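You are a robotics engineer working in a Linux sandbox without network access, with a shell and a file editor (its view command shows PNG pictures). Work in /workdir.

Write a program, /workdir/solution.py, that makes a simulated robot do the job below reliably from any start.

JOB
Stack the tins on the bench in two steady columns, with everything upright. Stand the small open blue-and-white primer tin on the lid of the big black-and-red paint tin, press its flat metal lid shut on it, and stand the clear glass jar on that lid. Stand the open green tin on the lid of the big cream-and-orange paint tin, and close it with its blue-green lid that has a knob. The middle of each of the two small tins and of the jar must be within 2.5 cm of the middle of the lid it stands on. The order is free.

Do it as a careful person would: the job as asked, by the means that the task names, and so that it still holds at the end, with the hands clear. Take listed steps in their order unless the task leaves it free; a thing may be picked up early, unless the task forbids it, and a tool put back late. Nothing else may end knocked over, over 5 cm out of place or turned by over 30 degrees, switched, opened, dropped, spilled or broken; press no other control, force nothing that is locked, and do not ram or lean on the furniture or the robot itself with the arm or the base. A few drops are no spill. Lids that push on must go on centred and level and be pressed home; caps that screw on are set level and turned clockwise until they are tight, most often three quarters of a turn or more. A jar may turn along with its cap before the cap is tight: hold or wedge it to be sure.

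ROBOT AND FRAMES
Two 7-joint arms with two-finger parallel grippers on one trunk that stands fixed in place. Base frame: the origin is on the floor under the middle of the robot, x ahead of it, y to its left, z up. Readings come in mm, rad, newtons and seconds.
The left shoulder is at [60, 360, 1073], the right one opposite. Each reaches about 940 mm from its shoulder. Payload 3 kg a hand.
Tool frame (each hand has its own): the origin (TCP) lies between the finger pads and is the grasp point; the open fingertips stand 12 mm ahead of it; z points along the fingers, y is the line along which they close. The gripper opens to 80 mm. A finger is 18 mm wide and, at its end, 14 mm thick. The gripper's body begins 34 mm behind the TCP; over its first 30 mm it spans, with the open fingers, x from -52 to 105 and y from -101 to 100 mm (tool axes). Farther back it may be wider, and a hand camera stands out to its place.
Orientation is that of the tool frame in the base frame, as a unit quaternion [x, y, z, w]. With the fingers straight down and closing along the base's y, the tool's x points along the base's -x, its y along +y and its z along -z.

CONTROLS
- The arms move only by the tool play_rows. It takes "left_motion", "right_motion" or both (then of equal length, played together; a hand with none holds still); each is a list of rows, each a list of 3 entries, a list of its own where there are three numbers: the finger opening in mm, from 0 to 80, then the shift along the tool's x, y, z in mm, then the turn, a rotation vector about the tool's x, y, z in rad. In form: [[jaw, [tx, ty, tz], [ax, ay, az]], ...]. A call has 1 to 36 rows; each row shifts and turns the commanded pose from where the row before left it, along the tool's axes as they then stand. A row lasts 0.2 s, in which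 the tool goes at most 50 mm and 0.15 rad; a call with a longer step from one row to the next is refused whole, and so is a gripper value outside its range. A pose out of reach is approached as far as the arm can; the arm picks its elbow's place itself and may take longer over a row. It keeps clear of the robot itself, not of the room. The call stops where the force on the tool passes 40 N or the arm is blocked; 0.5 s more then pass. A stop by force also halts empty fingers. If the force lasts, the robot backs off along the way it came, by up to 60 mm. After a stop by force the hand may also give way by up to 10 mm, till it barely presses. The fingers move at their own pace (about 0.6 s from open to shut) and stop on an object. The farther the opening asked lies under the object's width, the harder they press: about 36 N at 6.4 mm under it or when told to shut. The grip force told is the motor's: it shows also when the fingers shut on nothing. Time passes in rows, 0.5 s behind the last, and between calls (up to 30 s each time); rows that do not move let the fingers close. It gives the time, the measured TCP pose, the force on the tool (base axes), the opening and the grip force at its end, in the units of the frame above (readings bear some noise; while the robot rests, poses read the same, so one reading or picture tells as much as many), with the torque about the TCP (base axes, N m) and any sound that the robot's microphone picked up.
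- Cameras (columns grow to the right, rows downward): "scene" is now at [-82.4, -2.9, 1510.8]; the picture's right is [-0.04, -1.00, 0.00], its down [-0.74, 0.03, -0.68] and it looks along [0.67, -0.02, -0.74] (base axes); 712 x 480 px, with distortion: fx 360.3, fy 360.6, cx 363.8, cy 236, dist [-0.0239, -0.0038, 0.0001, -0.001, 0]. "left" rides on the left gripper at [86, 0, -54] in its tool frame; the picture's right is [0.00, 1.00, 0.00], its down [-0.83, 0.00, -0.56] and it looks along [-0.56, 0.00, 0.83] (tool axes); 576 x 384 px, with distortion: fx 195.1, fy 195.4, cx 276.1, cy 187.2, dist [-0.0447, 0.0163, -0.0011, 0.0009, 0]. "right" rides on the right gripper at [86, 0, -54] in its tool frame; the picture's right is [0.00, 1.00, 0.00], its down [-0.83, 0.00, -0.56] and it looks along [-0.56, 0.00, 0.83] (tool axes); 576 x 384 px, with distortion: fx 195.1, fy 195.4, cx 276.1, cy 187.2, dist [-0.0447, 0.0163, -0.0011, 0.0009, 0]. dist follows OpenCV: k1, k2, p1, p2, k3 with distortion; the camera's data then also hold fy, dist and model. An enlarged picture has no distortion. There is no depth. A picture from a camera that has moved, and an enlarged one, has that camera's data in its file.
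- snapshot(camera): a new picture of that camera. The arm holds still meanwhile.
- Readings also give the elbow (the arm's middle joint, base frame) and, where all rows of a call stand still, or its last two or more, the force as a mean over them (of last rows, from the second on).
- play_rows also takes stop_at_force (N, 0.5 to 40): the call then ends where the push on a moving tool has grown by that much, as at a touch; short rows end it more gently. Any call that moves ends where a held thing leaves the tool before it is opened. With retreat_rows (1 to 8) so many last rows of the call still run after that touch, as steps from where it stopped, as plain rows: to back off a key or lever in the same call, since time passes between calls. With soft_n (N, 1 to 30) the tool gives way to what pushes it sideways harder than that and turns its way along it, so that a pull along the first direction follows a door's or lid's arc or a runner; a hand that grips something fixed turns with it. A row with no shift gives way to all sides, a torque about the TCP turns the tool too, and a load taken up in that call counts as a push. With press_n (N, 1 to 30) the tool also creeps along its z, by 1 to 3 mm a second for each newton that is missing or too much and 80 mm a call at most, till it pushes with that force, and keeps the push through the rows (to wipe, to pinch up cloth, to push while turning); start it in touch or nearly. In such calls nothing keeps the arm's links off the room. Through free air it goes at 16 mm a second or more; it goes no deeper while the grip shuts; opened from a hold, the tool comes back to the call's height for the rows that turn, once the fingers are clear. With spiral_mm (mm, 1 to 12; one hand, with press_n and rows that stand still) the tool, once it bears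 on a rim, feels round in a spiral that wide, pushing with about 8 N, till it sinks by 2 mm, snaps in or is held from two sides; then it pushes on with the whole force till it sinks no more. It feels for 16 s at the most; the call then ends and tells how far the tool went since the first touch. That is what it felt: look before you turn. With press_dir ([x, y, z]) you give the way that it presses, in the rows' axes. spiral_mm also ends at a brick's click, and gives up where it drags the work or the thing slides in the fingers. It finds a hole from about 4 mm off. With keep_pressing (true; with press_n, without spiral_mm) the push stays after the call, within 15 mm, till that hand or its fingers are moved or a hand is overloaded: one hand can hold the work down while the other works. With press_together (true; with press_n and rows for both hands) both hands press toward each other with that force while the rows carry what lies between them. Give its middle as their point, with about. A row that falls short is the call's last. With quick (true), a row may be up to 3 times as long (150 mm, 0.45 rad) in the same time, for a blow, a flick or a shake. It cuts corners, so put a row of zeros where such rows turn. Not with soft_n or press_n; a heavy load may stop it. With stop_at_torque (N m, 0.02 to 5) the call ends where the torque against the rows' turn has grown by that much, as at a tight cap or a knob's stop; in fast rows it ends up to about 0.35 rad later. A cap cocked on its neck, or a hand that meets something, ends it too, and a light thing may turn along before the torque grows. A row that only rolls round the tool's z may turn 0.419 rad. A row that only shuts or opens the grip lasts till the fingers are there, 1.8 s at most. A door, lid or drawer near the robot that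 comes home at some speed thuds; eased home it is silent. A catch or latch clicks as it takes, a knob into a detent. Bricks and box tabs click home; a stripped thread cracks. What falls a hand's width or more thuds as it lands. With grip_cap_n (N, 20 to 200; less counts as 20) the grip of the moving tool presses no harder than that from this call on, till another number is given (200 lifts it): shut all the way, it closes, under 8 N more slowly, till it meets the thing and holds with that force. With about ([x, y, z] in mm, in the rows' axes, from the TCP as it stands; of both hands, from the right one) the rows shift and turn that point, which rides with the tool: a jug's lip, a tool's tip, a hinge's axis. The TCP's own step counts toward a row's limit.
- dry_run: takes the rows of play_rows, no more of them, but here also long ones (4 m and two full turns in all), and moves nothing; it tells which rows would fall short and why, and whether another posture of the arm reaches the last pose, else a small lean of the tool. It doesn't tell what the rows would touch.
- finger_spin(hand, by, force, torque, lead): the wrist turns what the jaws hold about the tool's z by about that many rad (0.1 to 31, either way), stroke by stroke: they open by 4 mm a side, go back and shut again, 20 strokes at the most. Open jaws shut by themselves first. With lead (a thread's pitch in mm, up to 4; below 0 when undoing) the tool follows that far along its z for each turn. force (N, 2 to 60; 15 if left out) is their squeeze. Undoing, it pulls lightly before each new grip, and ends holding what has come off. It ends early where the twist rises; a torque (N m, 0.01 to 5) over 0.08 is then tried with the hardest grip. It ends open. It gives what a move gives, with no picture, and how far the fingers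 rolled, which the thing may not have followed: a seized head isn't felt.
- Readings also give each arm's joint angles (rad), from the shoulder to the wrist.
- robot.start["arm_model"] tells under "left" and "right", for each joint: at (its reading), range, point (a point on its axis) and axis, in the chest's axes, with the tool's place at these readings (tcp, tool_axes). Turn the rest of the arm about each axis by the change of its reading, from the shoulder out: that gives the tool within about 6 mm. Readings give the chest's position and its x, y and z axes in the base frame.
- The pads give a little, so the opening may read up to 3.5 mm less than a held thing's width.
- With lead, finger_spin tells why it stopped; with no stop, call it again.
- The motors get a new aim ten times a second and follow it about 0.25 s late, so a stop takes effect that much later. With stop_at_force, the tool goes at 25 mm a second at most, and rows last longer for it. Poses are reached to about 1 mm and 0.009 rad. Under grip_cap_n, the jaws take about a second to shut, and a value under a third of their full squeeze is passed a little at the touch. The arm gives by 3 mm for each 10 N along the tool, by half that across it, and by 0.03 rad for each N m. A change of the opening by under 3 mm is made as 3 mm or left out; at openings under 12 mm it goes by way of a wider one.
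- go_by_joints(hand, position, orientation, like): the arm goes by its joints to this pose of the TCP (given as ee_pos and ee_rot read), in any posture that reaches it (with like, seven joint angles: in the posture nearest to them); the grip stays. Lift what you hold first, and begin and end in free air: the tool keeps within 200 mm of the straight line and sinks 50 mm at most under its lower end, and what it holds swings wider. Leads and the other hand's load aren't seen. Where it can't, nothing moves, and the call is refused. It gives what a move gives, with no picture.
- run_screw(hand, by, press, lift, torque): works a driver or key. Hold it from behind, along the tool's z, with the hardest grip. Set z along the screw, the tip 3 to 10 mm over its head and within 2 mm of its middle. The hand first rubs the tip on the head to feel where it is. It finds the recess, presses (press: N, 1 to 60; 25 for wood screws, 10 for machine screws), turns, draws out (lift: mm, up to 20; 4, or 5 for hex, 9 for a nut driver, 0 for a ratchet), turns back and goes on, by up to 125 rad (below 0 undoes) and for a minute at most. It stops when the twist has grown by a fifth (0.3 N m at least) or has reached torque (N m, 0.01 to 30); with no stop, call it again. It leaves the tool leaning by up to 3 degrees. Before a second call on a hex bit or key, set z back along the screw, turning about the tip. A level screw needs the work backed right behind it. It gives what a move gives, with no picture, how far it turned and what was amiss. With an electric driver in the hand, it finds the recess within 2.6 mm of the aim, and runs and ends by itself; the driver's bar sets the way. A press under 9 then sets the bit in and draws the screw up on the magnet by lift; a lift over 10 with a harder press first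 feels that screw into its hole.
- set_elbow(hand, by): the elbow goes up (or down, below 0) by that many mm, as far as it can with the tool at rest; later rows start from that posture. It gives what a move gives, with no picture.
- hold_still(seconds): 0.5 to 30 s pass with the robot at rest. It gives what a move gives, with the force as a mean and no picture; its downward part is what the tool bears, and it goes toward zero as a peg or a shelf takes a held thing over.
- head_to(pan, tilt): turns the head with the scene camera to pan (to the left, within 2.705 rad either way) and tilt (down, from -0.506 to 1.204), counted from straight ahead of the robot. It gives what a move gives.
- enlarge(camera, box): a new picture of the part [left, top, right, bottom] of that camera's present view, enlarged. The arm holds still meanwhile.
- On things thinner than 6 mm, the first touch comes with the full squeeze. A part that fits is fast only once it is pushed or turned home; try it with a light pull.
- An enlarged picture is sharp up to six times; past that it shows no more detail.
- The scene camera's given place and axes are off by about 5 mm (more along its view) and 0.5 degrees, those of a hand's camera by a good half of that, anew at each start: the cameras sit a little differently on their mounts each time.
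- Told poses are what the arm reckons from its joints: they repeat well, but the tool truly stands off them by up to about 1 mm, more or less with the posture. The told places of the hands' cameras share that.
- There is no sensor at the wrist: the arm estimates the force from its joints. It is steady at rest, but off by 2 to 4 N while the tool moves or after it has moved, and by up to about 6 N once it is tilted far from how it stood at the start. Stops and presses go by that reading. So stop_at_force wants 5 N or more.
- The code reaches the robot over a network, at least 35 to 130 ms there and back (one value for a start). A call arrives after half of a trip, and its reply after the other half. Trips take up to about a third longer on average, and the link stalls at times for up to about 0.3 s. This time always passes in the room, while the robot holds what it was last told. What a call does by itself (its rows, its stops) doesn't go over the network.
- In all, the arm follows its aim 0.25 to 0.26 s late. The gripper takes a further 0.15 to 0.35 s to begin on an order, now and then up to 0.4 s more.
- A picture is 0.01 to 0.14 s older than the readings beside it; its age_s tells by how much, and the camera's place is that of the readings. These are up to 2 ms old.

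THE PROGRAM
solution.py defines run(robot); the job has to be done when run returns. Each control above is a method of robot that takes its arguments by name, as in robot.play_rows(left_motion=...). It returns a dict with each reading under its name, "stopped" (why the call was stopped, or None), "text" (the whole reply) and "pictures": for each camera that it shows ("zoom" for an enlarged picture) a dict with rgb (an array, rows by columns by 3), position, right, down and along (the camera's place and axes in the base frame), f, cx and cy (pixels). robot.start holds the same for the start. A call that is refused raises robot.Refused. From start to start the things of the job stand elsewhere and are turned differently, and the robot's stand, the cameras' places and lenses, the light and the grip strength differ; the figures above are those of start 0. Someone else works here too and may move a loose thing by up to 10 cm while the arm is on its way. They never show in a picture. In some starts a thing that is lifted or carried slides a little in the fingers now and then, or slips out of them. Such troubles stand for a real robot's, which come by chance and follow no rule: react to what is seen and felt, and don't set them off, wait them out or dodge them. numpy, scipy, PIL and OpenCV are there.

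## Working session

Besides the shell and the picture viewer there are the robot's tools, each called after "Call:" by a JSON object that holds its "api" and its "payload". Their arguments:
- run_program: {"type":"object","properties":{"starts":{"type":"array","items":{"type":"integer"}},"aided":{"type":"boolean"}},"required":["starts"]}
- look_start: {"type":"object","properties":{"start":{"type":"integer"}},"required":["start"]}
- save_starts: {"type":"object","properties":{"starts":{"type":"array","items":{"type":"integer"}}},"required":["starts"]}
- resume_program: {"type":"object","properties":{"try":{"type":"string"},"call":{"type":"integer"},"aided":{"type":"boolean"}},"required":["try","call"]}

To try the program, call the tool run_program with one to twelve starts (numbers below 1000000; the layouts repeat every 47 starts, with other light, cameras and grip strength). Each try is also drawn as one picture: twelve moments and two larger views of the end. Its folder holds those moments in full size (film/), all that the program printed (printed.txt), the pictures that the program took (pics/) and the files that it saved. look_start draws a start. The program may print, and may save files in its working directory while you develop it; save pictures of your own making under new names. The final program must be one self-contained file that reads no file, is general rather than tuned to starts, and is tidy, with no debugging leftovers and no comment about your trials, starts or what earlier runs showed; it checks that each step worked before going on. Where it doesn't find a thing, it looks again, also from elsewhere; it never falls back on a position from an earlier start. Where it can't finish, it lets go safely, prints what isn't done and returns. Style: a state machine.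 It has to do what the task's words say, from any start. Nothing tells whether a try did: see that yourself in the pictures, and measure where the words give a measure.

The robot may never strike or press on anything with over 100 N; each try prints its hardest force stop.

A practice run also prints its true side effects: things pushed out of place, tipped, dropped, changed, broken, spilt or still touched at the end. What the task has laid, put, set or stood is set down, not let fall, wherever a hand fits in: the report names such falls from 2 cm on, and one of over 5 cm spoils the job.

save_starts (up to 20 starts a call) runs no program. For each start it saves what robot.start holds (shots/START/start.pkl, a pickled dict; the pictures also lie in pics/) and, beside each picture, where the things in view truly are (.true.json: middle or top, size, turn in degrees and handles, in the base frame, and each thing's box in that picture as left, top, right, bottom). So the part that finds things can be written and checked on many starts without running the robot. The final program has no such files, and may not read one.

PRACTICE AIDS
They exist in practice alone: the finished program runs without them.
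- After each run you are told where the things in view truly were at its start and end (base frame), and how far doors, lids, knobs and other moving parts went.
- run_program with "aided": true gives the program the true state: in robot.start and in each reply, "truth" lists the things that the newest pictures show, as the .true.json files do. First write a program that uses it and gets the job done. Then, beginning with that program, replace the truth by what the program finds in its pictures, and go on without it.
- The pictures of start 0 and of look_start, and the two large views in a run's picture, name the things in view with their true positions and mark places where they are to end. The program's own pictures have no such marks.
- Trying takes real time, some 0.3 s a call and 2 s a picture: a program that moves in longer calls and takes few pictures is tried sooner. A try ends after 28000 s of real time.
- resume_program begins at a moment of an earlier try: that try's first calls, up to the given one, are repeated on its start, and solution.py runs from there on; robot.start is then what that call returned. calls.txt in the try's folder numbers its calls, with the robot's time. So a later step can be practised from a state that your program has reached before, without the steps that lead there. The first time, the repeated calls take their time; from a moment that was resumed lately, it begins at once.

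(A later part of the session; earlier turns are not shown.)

Call:
{"api": "run_program", "payload": {"starts": [300,301,302,303,304,305,306,307]}}

```text
start 300: the program ran to its end; ended at 389 s after 230 calls; force stops 0; side effects: none; picture: runs/047_start300/film.png
truly, at the start (base frame, mm): primer tin middle [650.0, 577.0, 820.0], turned -9.0 degrees; lid middle [739.0, 164.0, 921.0], turned 103.0 degrees; lid middle [600.0, 450.0, 764.0], turned -90.0 degrees; brush jar middle [607.0, -32.0, 817.0], turned -179.0 degrees; spacer tin middle [622.0, -177.0, 829.0], turned -16.0 degrees; lid middle [780.0, -50.0, 921.0], turned -90.0 degrees; lid middle [620.0, -350.0, 784.0], turned -90.0 degrees
truly, at the end (base frame, mm): primer tin middle [740.0, 164.0, 981.0], turned -46.0 degrees; lid middle [739.0, 164.0, 921.0], turned 103.0 degrees; lid middle [739.0, 164.0, 1041.0], turned -125.0 degrees; brush jar middle [742.0, 162.0, 1098.0], turned -165.0 degrees; spacer tin middle [781.0, -47.0, 990.0], turned -31.0 degrees; lid middle [780.0, -50.0, 921.0], turned -90.0 degrees; lid middle [781.0, -47.0, 1065.0], turned -68.0 degrees
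truly, parts that move: dial turns from 0 (shut) to 355 (open) degrees: 0 at the start, 0 to 0 on the way, 0 at the end; fixings drawer slides from 0 (shut) to 330 (open) mm: 0 at the start, 0 to 0 on the way, 0 at the end; safety drawer slides from 0 (shut) to 330 (open) mm: 0 at the start, 0 to 0 on the way, 0 at the end; tiling drawer slides from 0 (shut) to 330 (open) mm: 0 at the start, 0 to 0 on the way, 0 at the end

start 301: the program ran to its end; ended at 388 s after 233 calls; force stops 0; side effects: none; picture: runs/047_start301/film.png
truly, at the start (base frame, mm): primer tin middle [784.0, 309.0, 820.0], turned 125.0 degrees; lid middle [760.0, 50.0, 921.0], turned -90.0 degrees; lid middle [600.0, 350.0, 764.0], turned -90.0 degrees; brush jar middle [598.0, -27.0, 817.0], turned 15.0 degrees; spacer tin middle [577.0, -276.0, 829.0], turned -87.0 degrees; lid middle [725.0, -267.0, 921.0], turned 175.0 degrees; lid middle [620.0, -450.0, 784.0], turned -90.0 degrees; dial middle [580.0, 110.0, 810.0], turned to 0.0 degrees (shut 0.0, open 355.0); emulsion tin middle [725.0, -267.0, 840.0], turned 175.0 degrees
truly, at the end (base frame, mm): primer tin middle [760.0, 53.0, 981.0], turned 125.0 degrees; lid middle [760.0, 50.0, 921.0], turned -90.0 degrees; lid middle [759.0, 53.0, 1042.0], turned -116.0 degrees; brush jar middle [762.0, 51.0, 1098.0], turned 0.0 degrees; spacer tin middle [726.0, -266.0, 990.0], turned -86.0 degrees; lid middle [725.0, -267.0, 921.0], turned 175.0 degrees; lid middle [726.0, -266.0, 1066.0], turned -73.0 degrees
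truly, parts that move: dial turns from 0 (shut) to 355 (open) degrees: 0 at the start, 0 to 0 on the way, 0 at the end; fixings drawer slides from 0 (shut) to 330 (open) mm: 0 at the start, 0 to 0 on the way, 0 at the end; safety drawer slides from 0 (shut) to 330 (open) mm: 0 at the start, 0 to 0 on the way, 0 at the end

start 302: the program ran to its end; ended at 389 s after 234 calls; force stops 0; side effects: none; picture: runs/047_start302/film.png
truly, at the start (base frame, mm): primer tin middle [547.0, 328.0, 820.0], turned 166.0 degrees; lid middle [584.0, 173.0, 921.0], turned 93.0 degrees; lid middle [450.0, 450.0, 764.0], turned -90.0 degrees; brush jar middle [458.0, -106.0, 817.0], turned -75.0 degrees; spacer tin middle [591.0, -204.0, 829.0], turned -163.0 degrees; lid middle [630.0, -50.0, 921.0], turned -90.0 degrees; lid middle [470.0, -350.0, 784.0], turned -90.0 degrees; emulsion tin middle [630.0, -50.0, 840.0], turned -90.0 degrees; tan rag middle [713.0, -264.0, 765.0], its own corners [[738.0, -172.0, 769.0], [659.0, -294.0, 763.0], [740.0, -352.0, 767.0], [660.0, -232.0, 763.0]], 62% lying open
truly, at the end (base frame, mm): primer tin middle [583.0, 171.0, 981.0], turned -146.0 degrees; lid middle [584.0, 173.0, 921.0], turned 93.0 degrees; lid middle [582.0, 173.0, 1041.0], turned -114.0 degrees; brush jar middle [588.0, 171.0, 1098.0], turned -46.0 degrees; spacer tin middle [629.0, -52.0, 990.0], turned -153.0 degrees; lid middle [630.0, -50.0, 921.0], turned -90.0 degrees; lid middle [630.0, -52.0, 1065.0], turned -63.0 degrees
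truly, parts that move: dial turns from 0 (shut) to 355 (open) degrees: 0 at the start, 0 to 0 on the way, 0 at the end; fixings drawer slides from 0 (shut) to 330 (open) mm: 0 at the start, 0 to 0 on the way, 0 at the end; safety drawer slides from 0 (shut) to 330 (open) mm: 0 at the start, 0 to 0 on the way, 0 at the end

start 303: the program ran to its end; ended at 401 s after 233 calls; force stops 0; side effects: none; picture: runs/047_start303/film.png
truly, at the start (base frame, mm): primer tin middle [804.0, 305.0, 820.0], turned 29.0 degrees; lid middle [786.0, 133.0, 921.0], turned -96.0 degrees; lid middle [650.0, 400.0, 764.0], turned -90.0 degrees; brush jar middle [618.0, -10.0, 817.0], turned 46.0 degrees; spacer tin middle [657.0, -177.0, 829.0], turned 176.0 degrees; lid middle [824.0, -130.0, 921.0], turned -95.0 degrees; lid middle [670.0, -400.0, 784.0], turned -90.0 degrees; dial middle [630.0, 160.0, 810.0], turned to 0.0 degrees (shut 0.0, open 355.0); setting timer middle [630.0, 160.0, 779.0], turned -90.0 degrees; masonry paint tin middle [786.0, 133.0, 840.0], turned -96.0 degrees; emulsion tin middle [824.0, -130.0, 840.0], turned -95.0 degrees
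truly, at the end (base frame, mm): primer tin middle [787.0, 133.0, 981.0], turned 16.0 degrees; lid middle [786.0, 133.0, 921.0], turned -96.0 degrees; lid middle [787.0, 134.0, 1042.0], turned -127.0 degrees; brush jar middle [790.0, 132.0, 1098.0], turned 36.0 degrees; spacer tin middle [823.0, -129.0, 990.0], turned -163.0 degrees; lid middle [824.0, -130.0, 921.0], turned -95.0 degrees; lid middle [823.0, -129.0, 1066.0], turned -69.0 degrees
truly, parts that move: dial turns from 0 (shut) to 355 (open) degrees: 0 at the start, 0 to 0 on the way, 0 at the end; fixings drawer slides from 0 (shut) to 330 (open) mm: 0 at the start, 0 to 0 on the way, 0 at the end; safety drawer slides from 0 (shut) to 330 (open) mm: 0 at the start, 0 to 0 on the way, 0 at the end

start 304: the program ran to its end; ended at 404 s after 234 calls; force stops 0; side effects: none; picture: runs/047_start304/film.png
truly, at the start (base frame, mm): primer tin middle [782.0, 498.0, 820.0], turned -84.0 degrees; lid middle [755.0, 109.0, 921.0], turned -3.0 degrees; lid middle [650.0, 400.0, 764.0], turned -90.0 degrees; brush jar middle [631.0, -102.0, 817.0], turned 65.0 degrees; spacer tin middle [650.0, -252.0, 829.0], turned -166.0 degrees; lid middle [799.0, -77.0, 921.0], turned -160.0 degrees; lid middle [670.0, -400.0, 784.0], turned -90.0 degrees; dial middle [630.0, 160.0, 810.0], turned to 0.0 degrees (shut 0.0, open 355.0); emulsion tin middle [799.0, -77.0, 840.0], turned -160.0 degrees
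truly, at the end (base frame, mm): primer tin middle [757.0, 109.0, 981.0], turned -92.0 degrees; lid middle [755.0, 109.0, 921.0], turned -4.0 degrees; lid middle [756.0, 111.0, 1041.0], turned -127.0 degrees; brush jar middle [762.0, 110.0, 1098.0], turned 76.0 degrees; spacer tin middle [801.0, -77.0, 990.0], turned -178.0 degrees; lid middle [799.0, -77.0, 921.0], turned -160.0 degrees; lid middle [802.0, -77.0, 1065.0], turned -65.0 degrees
truly, parts that move: dial turns from 0 (shut) to 355 (open) degrees: 0 at the start, 0 to 0 on the way, 0 at the end; fixings drawer slides from 0 (shut) to 330 (open) mm: 0 at the start, 0 to 0 on the way, 0 at the end; safety drawer slides from 0 (shut) to 330 (open) mm: 0 at the start, 0 to 0 on the way, 0 at the end; tiling drawer slides from 0 (shut) to 330 (open) mm: 0 at the start, 0 to 0 on the way, 0 at the end

start 305: the program ran to its end; ended at 379 s after 230 calls; force stops 0; side effects: none; picture: runs/047_start305/film.png
truly, at the start (base frame, mm): primer tin middle [740.0, 300.0, 820.0], turned 160.0 degrees; lid middle [760.0, 100.0, 921.0], turned -90.0 degrees; lid middle [600.0, 400.0, 764.0], turned -90.0 degrees; brush jar middle [555.0, -23.0, 817.0], turned 107.0 degrees; spacer tin middle [579.0, -254.0, 829.0], turned -86.0 degrees; lid middle [774.0, -90.0, 921.0], turned -167.0 degrees; lid middle [620.0, -400.0, 784.0], turned -90.0 degrees; dial middle [580.0, 160.0, 810.0], turned to 0.0 degrees (shut 0.0, open 355.0); setting timer middle [580.0, 160.0, 779.0], turned -90.0 degrees; masonry paint tin middle [760.0, 100.0, 840.0], turned -90.0 degrees
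truly, at the end (base frame, mm): primer tin middle [762.0, 99.0, 981.0], turned 164.0 degrees; lid middle [760.0, 100.0, 921.0], turned -90.0 degrees; lid middle [761.0, 100.0, 1041.0], turned -119.0 degrees; brush jar middle [761.0, 101.0, 1098.0], turned 125.0 degrees; spacer tin middle [772.0, -90.0, 990.0], turned -55.0 degrees; lid middle [774.0, -90.0, 921.0], turned -167.0 degrees; lid middle [773.0, -90.0, 1065.0], turned -65.0 degrees
truly, parts that move: dial turns from 0 (shut) to 355 (open) degrees: 0 at the start, 0 to 0 on the way, 0 at the end; fixings drawer slides from 0 (shut) to 330 (open) mm: 0 at the start, 0 to 0 on the way, 0 at the end; safety drawer slides from 0 (shut) to 330 (open) mm: 0 at the start, 0 to 0 on the way, 0 at the end

start 306: the program ran to its end; ended at 388 s after 229 calls; force stops 0; side effects: none; picture: runs/047_start306/film.png
truly, at the start (base frame, mm): primer tin middle [844.0, 349.0, 820.0], turned -69.0 degrees; lid middle [810.0, 100.0, 921.0], turned -90.0 degrees; lid middle [650.0, 400.0, 764.0], turned -90.0 degrees; brush jar middle [675.0, 70.0, 817.0], turned 106.0 degrees; spacer tin middle [646.0, -217.0, 829.0], turned -79.0 degrees; lid middle [813.0, -91.0, 921.0], turned 179.0 degrees; lid middle [670.0, -400.0, 784.0], turned -90.0 degrees; dial middle [630.0, 160.0, 810.0], turned to 0.0 degrees (shut 0.0, open 355.0); setting timer middle [630.0, 160.0, 779.0], turned -90.0 degrees
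truly, at the end (base frame, mm): primer tin middle [811.0, 100.0, 981.0], turned -47.0 degrees; lid middle [810.0, 100.0, 921.0], turned -90.0 degrees; lid middle [811.0, 102.0, 1042.0], turned -127.0 degrees; brush jar middle [813.0, 100.0, 1098.0], turned 63.0 degrees; spacer tin middle [814.0, -86.0, 990.0], turned -55.0 degrees; lid middle [813.0, -91.0, 921.0], turned 179.0 degrees; lid middle [814.0, -87.0, 1065.0], turned -66.0 degrees
truly, parts that move: dial turns from 0 (shut) to 355 (open) degrees: 0 at the start, 0 to 0 on the way, 0 at the end; fixings drawer slides from 0 (shut) to 330 (open) mm: 0 at the start, 0 to 0 on the way, 0 at the end; safety drawer slides from 0 (shut) to 330 (open) mm: 0 at the start, 0 to 0 on the way, 0 at the end

start 307: the program ran to its end; ended at 408 s after 241 calls; force stops 0; side effects: none; picture: runs/047_start307/film.png
truly, at the start (base frame, mm): primer tin middle [793.0, 358.0, 820.0], turned -5.0 degrees; lid middle [732.0, 94.0, 921.0], turned -173.0 degrees; lid middle [600.0, 400.0, 764.0], turned -90.0 degrees; brush jar middle [642.0, -135.0, 817.0], turned -160.0 degrees; spacer tin middle [680.0, -250.0, 829.0], turned -90.0 degrees; lid middle [780.0, -100.0, 921.0], turned -90.0 degrees; lid middle [620.0, -400.0, 784.0], turned -90.0 degrees; dial middle [580.0, 160.0, 810.0], turned to 0.0 degrees (shut 0.0, open 355.0); setting timer middle [580.0, 160.0, 779.0], turned -90.0 degrees; emulsion tin middle [780.0, -100.0, 840.0], turned -90.0 degrees
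truly, at the end (base frame, mm): primer tin middle [732.0, 96.0, 981.0], turned -28.0 degrees; lid middle [732.0, 94.0, 921.0], turned -173.0 degrees; lid middle [732.0, 97.0, 1041.0], turned -121.0 degrees; brush jar middle [733.0, 97.0, 1098.0], turned -156.0 degrees; spacer tin middle [782.0, -97.0, 990.0], turned -63.0 degrees; lid middle [780.0, -100.0, 921.0], turned -90.0 degrees; lid middle [782.0, -97.0, 1066.0], turned -66.0 degrees
truly, parts that move: dial turns from 0 (shut) to 355 (open) degrees: 0 at the start, 0 to 0 on the way, 0 at the end; fixings drawer slides from 0 (shut) to 330 (open) mm: 0 at the start, 0 to 0 on the way, 0 at the end; safety drawer slides from 0 (shut) to 330 (open) mm: 0 at the start, 0 to 0 on the way, 0 at the end
```

```bash
cd /workdir && for s in 300 301 302 303 304 305 306 307; do echo "== $s"; cat runs/047_start$s/printed.txt; done; echo; head -120 runs/046_start265/calls.txt | cut -c1-200; ls runs/046_start265 runs/046_start265/pics | head -120
```

```text
== 300
== 301
== 302
== 303
== 304
== 305
== 306
== 307

1 1.1 s enlarge
2 2.4 s enlarge
3 3.2 s enlarge
4 3.5 s enlarge
5 4.0 s enlarge
6 4.9 s enlarge
7 5.8 s enlarge
8 6.0 s enlarge
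9 6.2 s enlarge
10 6.8 s enlarge
11 7.0 s enlarge
12 7.3 s enlarge
13 7.4 s enlarge
14 7.6 s enlarge
15 8.0 s enlarge
16 8.2 s enlarge
17 8.4 s enlarge
18 8.8 s enlarge
19 9.0 s enlarge
20 9.2 s enlarge
21 9.4 s enlarge
22 9.7 s enlarge
23 9.9 s enlarge
24 10.1 s enlarge
25 10.4 s dry_run
26 16.0 s play_rows
27 16.1 s dry_run
28 19.1 s play_rows
29 19.2 s snapshot
30 19.5 s enlarge
31 19.7 s enlarge
32 19.9 s enlarge
33 20.2 s dry_run
34 23.0 s play_rows
35 23.1 s snapshot
36 23.4 s enlarge
37 23.6 s enlarge
38 23.8 s enlarge
39 24.1 s dry_run
40 28.5 s play_rows
41 28.6 s snapshot
42 28.8 s dry_run
43 32.8 s play_rows
44 32.9 s snapshot
45 33.3 s dry_run
46 37.4 s play_rows
47 37.5 s snapshot
48 37.7 s dry_run
49 41.7 s play_rows
50 41.8 s snapshot
51 42.3 s dry_run
52 48.1 s play_rows
53 49.2 s go_by_joints
54 49.4 s dry_run
55 49.5 s dry_run
56 52.8 s play_rows
57 52.9 s enlarge
58 53.2 s dry_run
59 56.8 s play_rows
60 56.9 s snapshot
61 57.6 s enlarge
62 61.3 s play_rows
63 61.4 s snapshot
64 62.9 s play_rows
65 63.0 s enlarge
66 66.7 s play_rows
67 69.1 s play_rows
68 70.2 s play_rows
69 70.3 s dry_run
70 71.8 s play_rows
71 75.2 s play_rows
72 75.3 s snapshot
73 75.6 s enlarge
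74 75.8 s enlarge
75 76.1 s enlarge
76 76.5 s enlarge
77 76.8 s enlarge
78 77.1 s enlarge
79 77.4 s enlarge
80 77.6 s enlarge
81 78.0 s enlarge
82 78.2 s enlarge
83 78.5 s enlarge
84 78.7 s enlarge
85 79.1 s enlarge
86 79.3 s enlarge
87 79.6 s enlarge
88 79.8 s enlarge
89 80.1 s enlarge
90 88.0 s enlarge
91 95.4 s enlarge
92 102.9 s enlarge
93 110.8 s dry_run
94 114.0 s play_rows
95 114.1 s enlarge
96 114.3 s enlarge
97 121.6 s enlarge
98 128.5 s enlarge
99 134.2 s enlarge
100 141.7 s dry_run
101 146.3 s play_rows
102 146.4 s enlarge
103 146.7 s dry_run
104 148.9 s play_rows
105 149.0 s snapshot
106 149.4 s enlarge
107 149.6 s dry_run
108 152.4 s play_rows
109 152.6 s snapshot
110 152.9 s enlarge
111 153.1 s enlarge
112 153.3 s enlarge
113 153.6 s dry_run
114 158.4 s play_rows
115 158.5 s snapshot
116 158.8 s enlarge
117 159.1 s enlarge
118 159.3 s enlarge
119 159.6 s dry_run
120 166.4 s play_rows
runs/046_start265:
calls.txt
film
film.png
pics
printed.txt
solution.py

runs/046_start265/pics:
000_left.json
000_left.png
000_right.json
000_right.png
000_scene.json
000_scene.png
001_zoom.json
001_zoom.png
002_zoom.json
002_zoom.png
003_zoom.json
003_zoom.png
004_zoom.json
004_zoom.png
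005_zoom.json
005_zoom.png
006_zoom.json
006_zoom.png
007_zoom.json
007_zoom.png
009_zoom.json
009_zoom.png
010_zoom.json
010_zoom.png
011_zoom.json
011_zoom.png
012_zoom.json
012_zoom.png
013_zoom.json
013_zoom.png
014_zoom.json
014_zoom.png
015_zoom.json
015_zoom.png
016_zoom.json
016_zoom.png
017_zoom.json
017_zoom.png
018_zoom.json
018_zoom.png
019_zoom.json
019_zoom.png
020_zoom.json
020_zoom.png
021_zoom.json
021_zoom.png
022_zoom.json
022_zoom.png
023_zoom.json
023_zoom.png
024_zoom.json
024_zoom.png
025_zoom.json
025_zoom.png
031_right.json
031_right.png
032_zoom.json
032_zoom.png
033_zoom.json
033_zoom.png
034_zoom.json
034_zoom.png
038_right.json
038_right.png
039_zoom.json
039_zoom.png
040_zoom.json
040_zoom.png
041_zoom.json
041_zoom.png
045_right.json
045_right.png
048_right.json
048_right.png
052_right.json
052_right.png
055_right.json
055_right.png
063_zoom.json
063_zoom.png
067_right.json
067_right.png
068_zoom.json
068_zoom.png
071_right.json
071_right.png
073_zoom.json
073_zoom.png
082_scene.json
082_scene.png
083_zoom.json
083_zoom.png
084_zoom.json
084_zoom.png
085_zoom.json
085_zoom.png
086_zoom.json
086_zoom.png
087_zoom.json
087_zoom.png
088_zoom.json
088_zoom.png
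089_zoom.json
089_zoom.png
090_zoom.json
090_zoom.png
091_zoom.json
091_zoom.png
092_zoom.json
092_zoom.png
093_zoom.json
```

View /workdir/runs/046_start265/film.png

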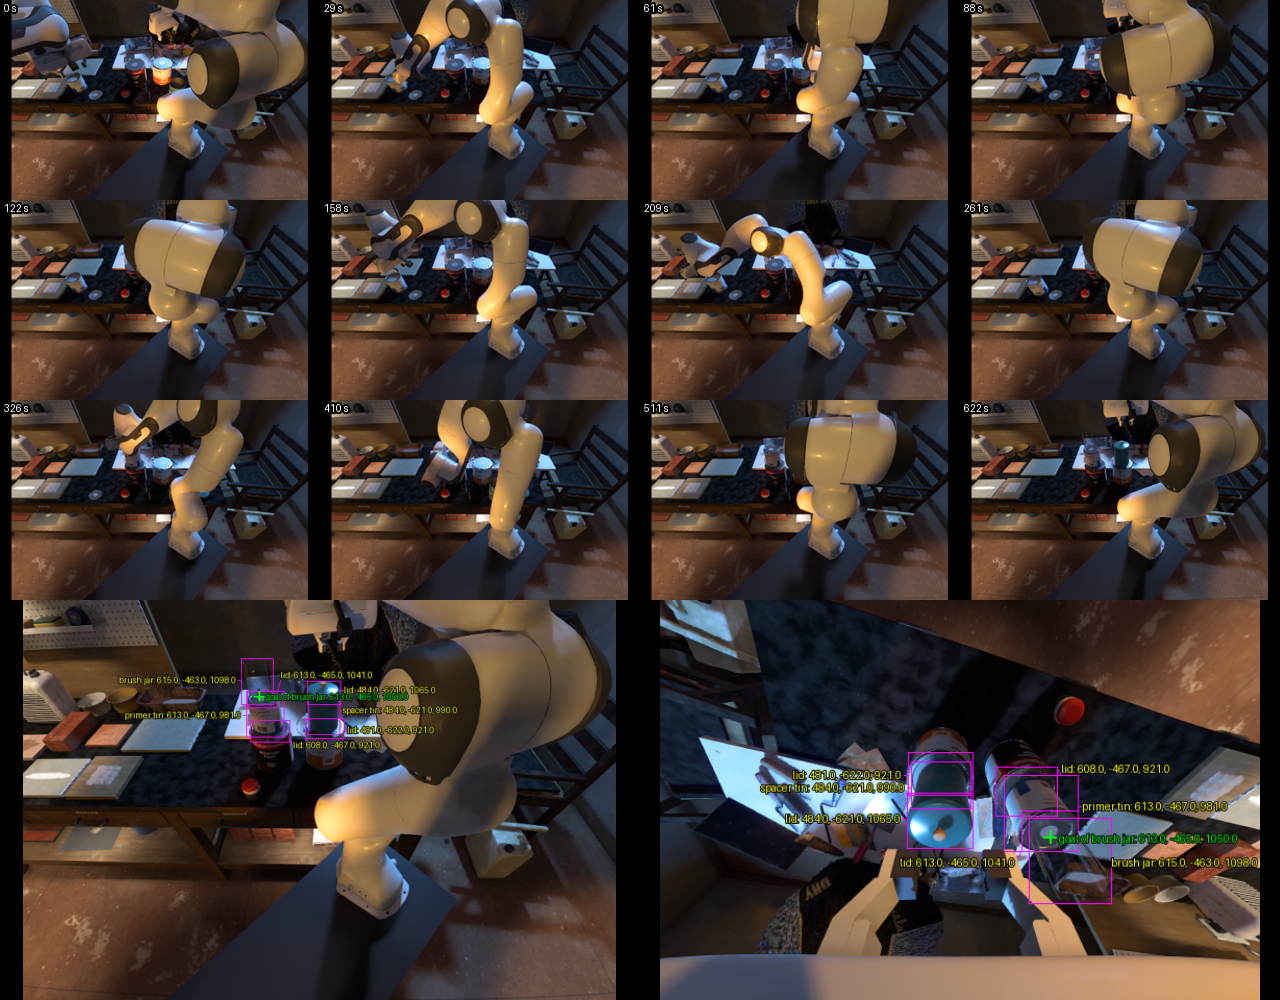

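```bash
cd /workdir && cat src/d_job.py | head -480
```

```text
# -------------------------------------------------------------------------- handling

class Grip(NamedTuple):
    """A way to hold a thing from above: by which arm, how tilted, and where from its foot."""
    arm: Arm
    tilt: float
    aside: float
    height: float

    def pose(self, foot, angle):
        rot = leaning(angle, self.tilt)
        return Pose(foot + self.aside * rot[:, 1] + self.height * UP, rot)


def lowest_tip(tilt):
    """The middle of the lowest edge of the fingertips at that tilt, in the tool's axes."""
    return np.array([9 * np.sign(tilt), 0, 12])


def crowding(gap, wanted=25.0):
    """A cost that grows as a gap gets narrower than wanted."""
    return 40 * max(0.0, 1 - gap / wanted) ** 2


def by_cost(options):
    """The second parts of (cost, choice) pairs, cheapest first."""
    return [choice for _, choice in sorted(options, key=lambda option: option[0])]


class Worker:
    """The skills that the steps of the job are made of."""

    HOVER_HEIGHT = BENCH_HEIGHT + 205     # keeps the hand above whatever stands on the bench
    APPROACH = 50.0                       # things are brought in so far above their seat
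    LOW_CARRY = 70.0                      # over the bench, where a thing hasn't far to fall
    LEVEL_POSTURE = np.array([-0.9, 0.3, 0.2, 2.7, 1.8, 1.4, -1.4])
    MIRROR = np.array([-1, 1, -1, 1, -1, 1, -1])

    def __init__(self, robot):
        self.link, self.world = Link(robot), World()
        self.arms = {side: Arm(self.link, side) for side in ("left", "right")}
        self.eyes = Eyes(self.link, self.arms, self.world)
        self.attempts = Counter()

    # Moving about

    def room(self, poses, load=None):
        """The least gap between the things and a hand, with its load, at those poses."""
        points = [pose.to_base(HAND_POINTS) for pose in poses]
        if load:
            rim = arc(SHAPES[load.name].radius, -MOST_SAG, np.linspace(0, 2 * np.pi, 16))[0]
            points += [pose.to_base(load.foot) + rim for pose in poses]
        return self.world.clearance(np.vstack(points), [load.name] if load else [])

    def route(self, start, goal, load=None):
        """The stops on the way from the start, over the things, to the goal."""
        for height in min(start.pos[2], goal.pos[2]) + np.arange(0, 520, 10):
            first, second = start.no_lower_than(height), goal.no_lower_than(height)
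            if self.room(first.toward(second, np.linspace(0, 1, 20)), load) > 28:
                break
        return [stop for last, stop in pairwise([start, first, second, goal]) if not stop.is_at(last)]

    def low_route(self, load):
        """The stops that take a load from its place toward its support, as far as it can stay low."""
        start = load.taken_at.raised(self.LOW_CARRY)
        goal = start.shifted(flat(self.world.seat(load.name) - start.to_base(load.foot)))
        way = start.toward(goal, np.linspace(0.1, 1, 28))
        return [start, *list(takewhile(lambda pose: self.room([pose], load) > 35, way))[-1:]]

    def routes(self, arm, goal):
        """The ways to the goal, best first: over the things, the same at an easy reach, and straight."""
        start = arm.pose
        for corners in ([start, goal], [start, arm.eased(start), arm.eased(goal), goal]):
            yield [stop for leg in pairwise(corners) for stop in self.route(*leg, arm.load)]
        if self.room(start.toward(goal, np.linspace(0, 1, 60)), arm.load) > 8:
            yield [goal]

    def travel(self, arm, goal):
        """Go to the goal, once the other arm is out of the way."""
        if goal is not arm.rest:
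            self.make_way_for(arm)
        for stops in self.routes(arm, goal):
            if arm.reaches(*stops):
                arm.move(*stops)
                return
        raise OutOfReach(f"the {arm.side} arm can't get to {goal.pos.round()}")

    def make_way_for(self, arm):
        for other in self.arms.values():
            if other is not arm:
                self.park(other)

    def park(self, arm):
        if arm.is_level:
            arm.swing_to(arm.rest, arm.home_posture)
            arm.is_level = False
        elif np.linalg.norm(arm.pose.pos - arm.rest.pos) > 20:
            self.travel(arm, arm.rest)

    def untwist(self):
        """Bring each arm that has wound itself up back to the posture that it began in."""
        for arm in self.arms.values():
            if arm.is_twisted:
                self.park(arm)
                with suppress(Trouble):
                    arm.swing_to(arm.rest, arm.home_posture)

    def stance(self, grip, foot, skip=()):
        """The cost and the pose of the roomiest way to turn that grip round a foot."""
        options = []
        for turn in range(-80, 81, 20):
            pose = grip.pose(foot, grip.arm.bearing(foot) + turn)
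            cost = (crowding(self.world.clearance(pose.to_base(HAND_POINTS), skip))
                    + grip.arm.strain(pose) / 2 + grip.arm.strain(pose.raised(60)) / 2
                    + (turn / 50) ** 2 + ((grip.tilt - 8) / 18) ** 2)
            options.append((cost, pose))
        return min(options, key=lambda option: option[0])

    # Looking

    def hover(self, top, arms=None):
        """Bring a hand's camera over a point; gives the arm."""
        height = max(110.0, self.HOVER_HEIGHT - top[2])
        options = []
        for arm, tilt in product(arms or self.arms.values(), (-10, 0, 10, 20, 30, 40)):
            back = 1.5 * tilt * direction(arm.bearing(top))
            cost, pose = self.stance(Grip(arm, tilt, 0, height), top - back)
            options.append((cost, (arm, pose)))
        for arm, pose in by_cost(options):
            while self.room([pose]) < 30:
                pose = pose.raised(10)
            with suppress(OutOfReach):
                self.travel(arm, pose)
                return arm
        raise OutOfReach(f"no hand can look at {top.round()}")

    def measure(self, arm, name):
        """Place the thing anew, by the hand's camera or else the head's; gives how far off it was."""
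        old = self.world.feet[name]
        for camera, span, leeway in ((arm.side, 28, 0.13), (arm.side, 130, 0.0), ("scene", 40, 0.0)):
            if self.eyes.sight(camera, name, old, span, leeway):
                return apart(old, self.world.feet[name])
        self.world.lose(name)
        raise Trouble(f"the {SHAPES[name].title} doesn't show where it was")

    def examine(self, name, arms=None):
        """Measure the thing from right above it; gives the arm."""
        for _ in range(3):
            arm = self.hover(self.world.top(name), arms)
            if self.measure(arm, name) < 25:
                break
        return arm

    def side_views(self, arm, name, foot):
        """Close views of the thing from three sides, or else the head's if the arm reaches none."""
        top, views = foot + SHAPES[name].height * UP, []
        for angle in arm.bearing(top) + np.array([-55, 0, 55]):
            for tilt in (25, 35, 15):
                with suppress(OutOfReach):
                    self.travel(arm, Pose(top + 70 * UP - 90 * direction(angle), leaning(angle, tilt)))
                    views.append(self.eyes.close_up(arm.side, name, foot, 35))
                    break
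        return views or [self.eyes.close_up("scene", name, foot, 35)]

    def look_on_column(self, name, arms=None):
        """Measure the thing if it is near its seat; tells whether it is."""
        seat = self.world.seat(name)
        arm = self.hover(seat + SHAPES[name].height * UP, arms)
        if not SHAPES[name].glass:
            leeway = -0.2 if name == "flat lid" else 0.0    # the open tin's rim looks much like it
            return self.eyes.sight(arm.side, name, seat, 45, leeway)
        # From above, the circles of the lid show through the glass and would be taken for it.
        foot = find_by_sides(self.side_views(arm, name, seat), name, seat)
        if foot is not None:
            self.world.feet[name] = foot
        return foot is not None

    def check_support(self, arm):
        """Tells whether what the held thing goes on is still in its place; else finds it."""
        name = SUPPORT[arm.load.name]
        old = self.world.feet[name]
        view = self.eyes.whole(arm.side)
        if self.eyes.confirms(view, name):
            return True
        foot = self.eyes.match(view, name, old, 130)
        if foot is not None:
            self.world.feet[name] = foot
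        elif not self.eyes.sight("scene", name, old, 130):
            raise Trouble(f"the {SHAPES[name].title} doesn't show where it was")
        return apart(old, self.world.feet[name]) < 8

    def check_wall_grip(self, arm):
        """Make sure that the thing whose wall is held stands on the expected side of the fingers."""
        name, pose, view = arm.load.name, arm.pose, self.eyes.whole(arm.side)
        feet = [pose.turned(pose.pos, UP, turn).to_base(arm.load.foot) for turn in range(-12, 348, 12)]
        scores = [view.fit(name, foot, 5)[0] for foot in feet]
        if max(scores[3:]) > max(scores[:3]) + 0.15:
            raise Trouble(f"the fingers hold the {SHAPES[name].title} by another side than they should")

    # Taking and setting down from above

    def grips(self, name):
        """All ways to hold the thing: a tin or the jar by its wall, a lid by its knob."""
        ways = list(product(self.arms.values(), WALL_GRIP_DEPTHS))
        if name not in WALL_RADIUS:
            return [Grip(arm, tilt, 0, DOME_HEIGHT - leaning(0, tilt)[2] @ lowest_tip(tilt))
                    for arm, tilt in ways]
        return [Grip(arm, tilt, side * WALL_RADIUS[name], SHAPES[name].height - WALL_GRIP_DEPTHS[tilt])
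                for arm, tilt in ways for side in (1, -1)]

    def choose_grip(self, name):
        """The best grip that gets the thing to its seat.

        A grip counts as worse if the thing could fall on another, or if its arm has failed at it.
        """
        foot, options = self.world.feet[name], []
        for grip in self.grips(name):
            take_cost, take = self.stance(grip, foot, [name])
            put_cost, put = self.stance(grip, self.world.seat(name), [name, SUPPORT[name]])
            under_fingers = flat(take.pos) + foot[2] * UP
            fall_room = self.world.clearance(under_fingers[None], [name]) - SHAPES[name].radius
            cost = take_cost + put_cost + 2 * (fall_room < 25) + 2 * self.attempts[name, grip.arm]
            options.append((cost, (grip, take, put)))
        for grip, take, put in by_cost(options)[:10]:
            self.make_way_for(grip.arm)
            load = Load(name, take.to_tool(foot), take)
            stops = [*self.route(grip.arm.pose, self.above(take)), take, *self.low_route(load)]
            stops += self.route(stops[-1], put.raised(self.APPROACH + 25), load)
            if grip.arm.reaches(*stops, put):
                self.attempts[name, grip.arm] += 1
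                return grip
        raise Trouble(f"no arm can take the {SHAPES[name].title} to its place")

    def above(self, pose):
        """Where the hand stops to look before it comes down to grip at that pose."""
        return pose.raised(100).no_lower_than(self.HOVER_HEIGHT)

    def approach(self, grip, name):
        """Bring the open fingers to the thing; gives up if looks on the way show that anything was moved.

        A thing on a column has been measured just before.
        """
        arm, planned = grip.arm, dict(self.world.feet)
        pose = self.stance(grip, planned[name], [name])[1]
        above = self.above(pose)
        self.travel(arm, above)
        if self.world.is_up(name):
            arm.creep(pose)
            return True
        self.eyes.glance(arm.side)
        self.measure(arm, name)
        pose = pose.shifted(self.world.feet[name] - planned[name])
        if self.world.differs_from(planned):
            return False
        arm.creep(pose.raised(40))
        if not self.eyes.confirms(self.eyes.whole(arm.side), name):
            arm.move(above)
            if self.measure(arm, name) > 6:
                return False
            arm.creep(pose.raised(40))
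        arm.creep(pose)
        return True

    def shut_on(self, arm, name):
        """Shut the fingers, and make sure by their gap that they hold the thing."""
        arm.set_jaw(0)
        if not HOLDS[name].least < arm.width < HOLDS[name].most:
            raise Trouble(f"the fingers shut to {arm.width} mm, not on the {SHAPES[name].title}")
        arm.load = Load(name, arm.pose.to_tool(self.world.feet.pop(name)), arm.pose)
        self.world.lost.pop(name, None)

    def lift_propped(self, grip, name):
        """Grip a leaning tin with the hand leaning likewise, and lift it upright."""
        arm, near = grip.arm, self.world.feet[name]
        self.hover(self.world.top(name) + 30 * UP, [arm])
        views = [self.world.propped.pop(name), self.eyes.close_up(arm.side, name, near, 35)]
        found = find_propped(views, name, near)
        if not found:
            raise Trouble(f"the {SHAPES[name].title} doesn't show where it was")
        frame, foot = found
        upright = self.stance(grip, foot, [name])[1]
        self.travel(arm, frame.carrying(upright.raised(70)))
        arm.feel(frame.carrying(upright), force=6)
        self.shut_on(arm, name)
        arm.load = Load(name, upright.to_tool(foot), upright)
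        arm.move(upright.raised(self.LOW_CARRY))

    def take(self, name):
        """Grip the thing from above, once its support is measured; gives the grip."""
        for _ in range(4):
            grip = self.choose_grip(name)
            if not self.world.is_up(name):
                self.examine(SUPPORT[name], [grip.arm])
            grip.arm.jaw = HOLDS[name].open
            if name in self.world.propped:
                self.lift_propped(grip, name)
                return grip
            if self.approach(grip, name):
                self.shut_on(grip.arm, name)
                return grip
        raise Trouble(f"the {SHAPES[name].title} doesn't stay in one place")

    def carry(self, grip):
        """Bring a thing that is held from above to its support, low over the bench where that is clear."""
        arm, support = grip.arm, SUPPORT[grip.arm.load.name]
        stops = self.low_route(arm.load)
        arm.move(*(stops if arm.reaches(*stops) else stops[:1]))
        return self.bring(arm, lambda top: self.stance(grip, top, [support])[1])

    def bring(self, arm, pose_over):
        """Carry the held thing over its support; gives the pose at which they would touch."""
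        support = SUPPORT[arm.load.name]
        for _ in range(3):
            pose = pose_over(self.world.top(support))
            self.travel(arm, pose.raised(self.APPROACH))
            if self.check_support(arm):
                return pose
        raise Trouble(f"the {SHAPES[support].title} doesn't stay in one place")

    def recentre(self, arm):
        """Lift the held thing just off its support and to the middle; gives the pose to set it down."""
        pose = arm.pose.shifted(flat(self.world.seat(arm.load.name) - arm.pose.to_base(arm.load.foot)))
        arm.move(arm.pose.raised(14), pose.raised(14))
        return pose

    @staticmethod
    def set_down(arm, pose):
        """Lower the held thing until it is borne; a touch well above the pose has to be felt twice."""
        is_borne = (all(arm.feel(pose.raised(7), force=7, stride=3) for _ in range(2))
                    or arm.feel(pose.raised(-16), force=5.5, stride=1))
        if not is_borne or arm.pose.pos[2] > pose.pos[2] + MOST_SAG + 12:
            raise Trouble(f"the {SHAPES[arm.load.name].title} isn't borne at the height of its seat")

    def let_go(self, arm, jaw, height):
        """Open the fingers on a thing that stands with its foot at that height."""
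        load, arm.load = arm.load, None
        self.world.feet[load.name] = flat(arm.pose.to_base(load.foot)) + height * UP
        arm.set_jaw(jaw)

    def stand(self, name):
        """Take a tin or the jar by its wall, stand it on the middle of its support and measure it there."""
        is_up = self.world.is_up(name)
        grip = self.take(name)
        arm = grip.arm
        self.check_wall_grip(arm)
        self.set_down(arm, self.recentre(arm) if is_up else self.carry(grip))
        self.let_go(arm, 32, self.world.seat(name)[2])
        arm.creep(arm.pose.raised(45))
        if not self.look_on_column(name, [arm]):
            raise Trouble(f"the {SHAPES[name].title} doesn't show where it was set down")

    def hook_on(self, arm, on_rim):
        """Tip the knob lid, catch the tin's rim with its low side and level it, which centres it."""
        low_side = on_rim.rot[:, 1] * np.sign(on_rim.to_tool(arm.shoulder)[1] or 1)
        pivot = self.world.top("green") + SHAPES["green"].radius * low_side
        tipped = on_rim.turned(pivot, np.cross(UP, low_side), 14)
        dip = -SKIRT_DEPTH / 2 * UP
        arm.move(tipped.shifted(12 * low_side).raised(20))
        for pose, overhang in ((tipped, 12), (tipped, -1), (on_rim, -7), (on_rim, 0)):
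            if arm.feel(pose.shifted(dip + overhang * low_side), force=7, stride=1.5):
                if pose is tipped:
                    arm.move(arm.pose.raised(12), on_rim.raised(8))
                return

    def cap(self):
        """Carry the knob lid to the green tin and push it over the rim."""
        name = "knob lid"
        grip = self.take(name)
        arm = grip.arm
        self.hook_on(arm, self.carry(grip))
        for search in ({}, {"spiral_mm": 7}, {}):
            arm.press(15, [arm.pose] * 12, **search)
            if self.heard_shut():
                break
        else:
            raise Trouble("the lid with the knob doesn't go over the green tin")
        self.let_go(arm, HOLDS[name].open, self.world.seat(name)[2])
        arm.creep(arm.pose.raised(35))

    def heard_shut(self):
        """Has a lid snapped shut, and not popped open again, since the last one was noted?"""
        return self.link.lid_sound == "snap"

    # Working with the fingertips

    def fingertips_on(self, name, point, arm, tilts):
        """The pose that sets the lowest edge of the fingertips on a point of a lid."""
        grips = [Grip(arm, tilt, 0, 12) for tilt in tilts]
        stances = [self.stance(grip, point, [name, SUPPORT[name]]) for grip in grips]
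        tilt, rot = by_cost((cost, (tilt, pose.rot)) for tilt, (cost, pose) in zip(tilts, stances))[0]
        return Pose(point - rot @ lowest_tip(tilt), rot)

    def slide(self, arm, name, shift):
        """Slide the lid that lies under the fingertips; it lags a little behind them."""
        arm.press(6, [arm.pose] * 6)
        shares = np.linspace(0, 1, int(np.linalg.norm(shift) / 4) + 3)
        arm.press(6, arm.pose.toward(arm.pose.shifted(shift), shares))
        self.world.feet[name] = self.world.feet[name] + 0.8 * shift

    def press_shut(self, name):
        """Press on a lid that lies on its tin; if it doesn't snap, centre it and press again."""
        arm = self.examine(name)
        pose = self.fingertips_on(name, self.world.top(name), arm, (0, 15, 25))
        arm.jaw = 0.0
        self.travel(arm, pose.raised(40))
        if not (arm.feel(pose.raised(4)) or arm.feel(pose.raised(-8), force=7, stride=1.5)):
            raise Trouble(f"the {SHAPES[name].title} isn't felt on its tin")
        arm.press(26, [arm.pose] * 14)
        if not self.heard_shut():
            arm.move(arm.pose.raised(6))
            self.slide(arm, name, flat(self.world.seat(name) - self.world.feet[name]))
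            arm.press(26, [arm.pose] * 14)
        arm.move(arm.pose.raised(45))
        if not self.heard_shut():
            raise Trouble(f"the {SHAPES[name].title} didn't snap shut")
        self.world.note_shut(name)
        self.link.lid_sound = None

    # The flat lid

    def drag(self, arm, shift):
        """Slide the flat lid a little way under the fingertips, then measure it again."""
        name = "flat lid"
        pose = self.fingertips_on(name, self.world.top(name) - 0.25 * shift, arm, (0,))
        arm.jaw = 30.0
        arm.move(pose.no_lower_than(arm.pose.pos[2]))
        arm.creep(pose.raised(4))
        self.slide(arm, name, shift)
        arm.move(arm.pose.raised(85))
        self.measure(arm, name)

    def pinches(self, lid, edge):
        """(cost, (arm, side, pose)) for the ways to pinch the flat lid where it juts over the edge."""
        name, options = "flat lid", []
        for arm, side, swing in product(self.arms.values(), (1, -1), range(25, 80, 5)):
            angle = arm.bearing(lid) + side * swing
            spoke = edge.angle + np.clip(angle - edge.angle, -25, 25)
            skew = np.radians(abs(angle - spoke))
            radius = SHAPES[name].radius - PINCH_DEPTH + 12 * np.cos(skew) + 9 * np.sin(skew)
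            pose = Pose(lid - radius * direction(spoke) + 1.7 * UP, level(angle, side * UP))
            laid = self.laying_pose(arm, side, pose.to_tool(lid), self.world.seat(name))
            body = pose.to_base(HAND_POINTS[HAND_POINTS[:, 2] <= -34])
            drawn_back = pose.shifted(-30 * direction(angle))
            cost = (crowding(-edge.inset(body).max(), 15) + crowding(self.world.clearance(body, [name]))
                    + crowding(trunk_clearance(drawn_back.to_base(HAND_POINTS), arm.shoulder))
                    + crowding(self.world.clearance(laid.to_base(HAND_POINTS), [SUPPORT[name]]))
                    + sum(map(arm.strain, (pose, pose.no_lower_than(arm.shoulder[2]), laid)))
                    + ((swing - 32) / 20) ** 2 + 4 * skew ** 2 + 3 * (side == arm.outward))
            options.append((cost, (arm, side, pose)))
        return options

    @staticmethod
    def laying_pose(arm, side, held_at, top):
        """The pose that lays the pinched lid on the tin's rim, the lower finger just outside it."""
        rot = level(arm.bearing(top) + side * 43, side * UP)
        to_lid = rot @ held_at
        return Pose(top - to_lid - (PINCH_DEPTH + 4) * direction(heading(to_lid)), rot)

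    def look_for_edge(self, arm):
        """Find the bench's front edge from above the flat lid, or else from nearer to the robot."""
        lid = self.world.feet["flat lid"]
        for back in (0, 90, 40):
            if back:
                self.hover(lid - back * direction(heading(lid)), [arm])
            edge = find_edge(self.eyes.glance(arm.side), lid)
            if edge is not None:
                return edge
        raise Trouble("the bench's edge doesn't show")

    def slide_to_edge(self, arm, edge):
        """Drag the flat lid until it juts over the bench's front edge."""
        name = "flat lid"
        lid = self.world.feet[name]
        nearest = lid - (edge.inset(lid) - LID_INSET) * direction(edge.angle)
        spots = [nearest + along * direction(edge.angle + 90) for along in range(-120, 121, 40)]
        spots = [spot for spot in spots if apart(spot, nearest) <= 2.5 * apart(lid, nearest)]
        goal = min(spots, key=lambda spot: apart(spot, nearest) / 8
                   + min(cost for cost, _ in self.pinches(spot, edge)))
        for _ in range(9):
            lid = self.world.feet[name]
```

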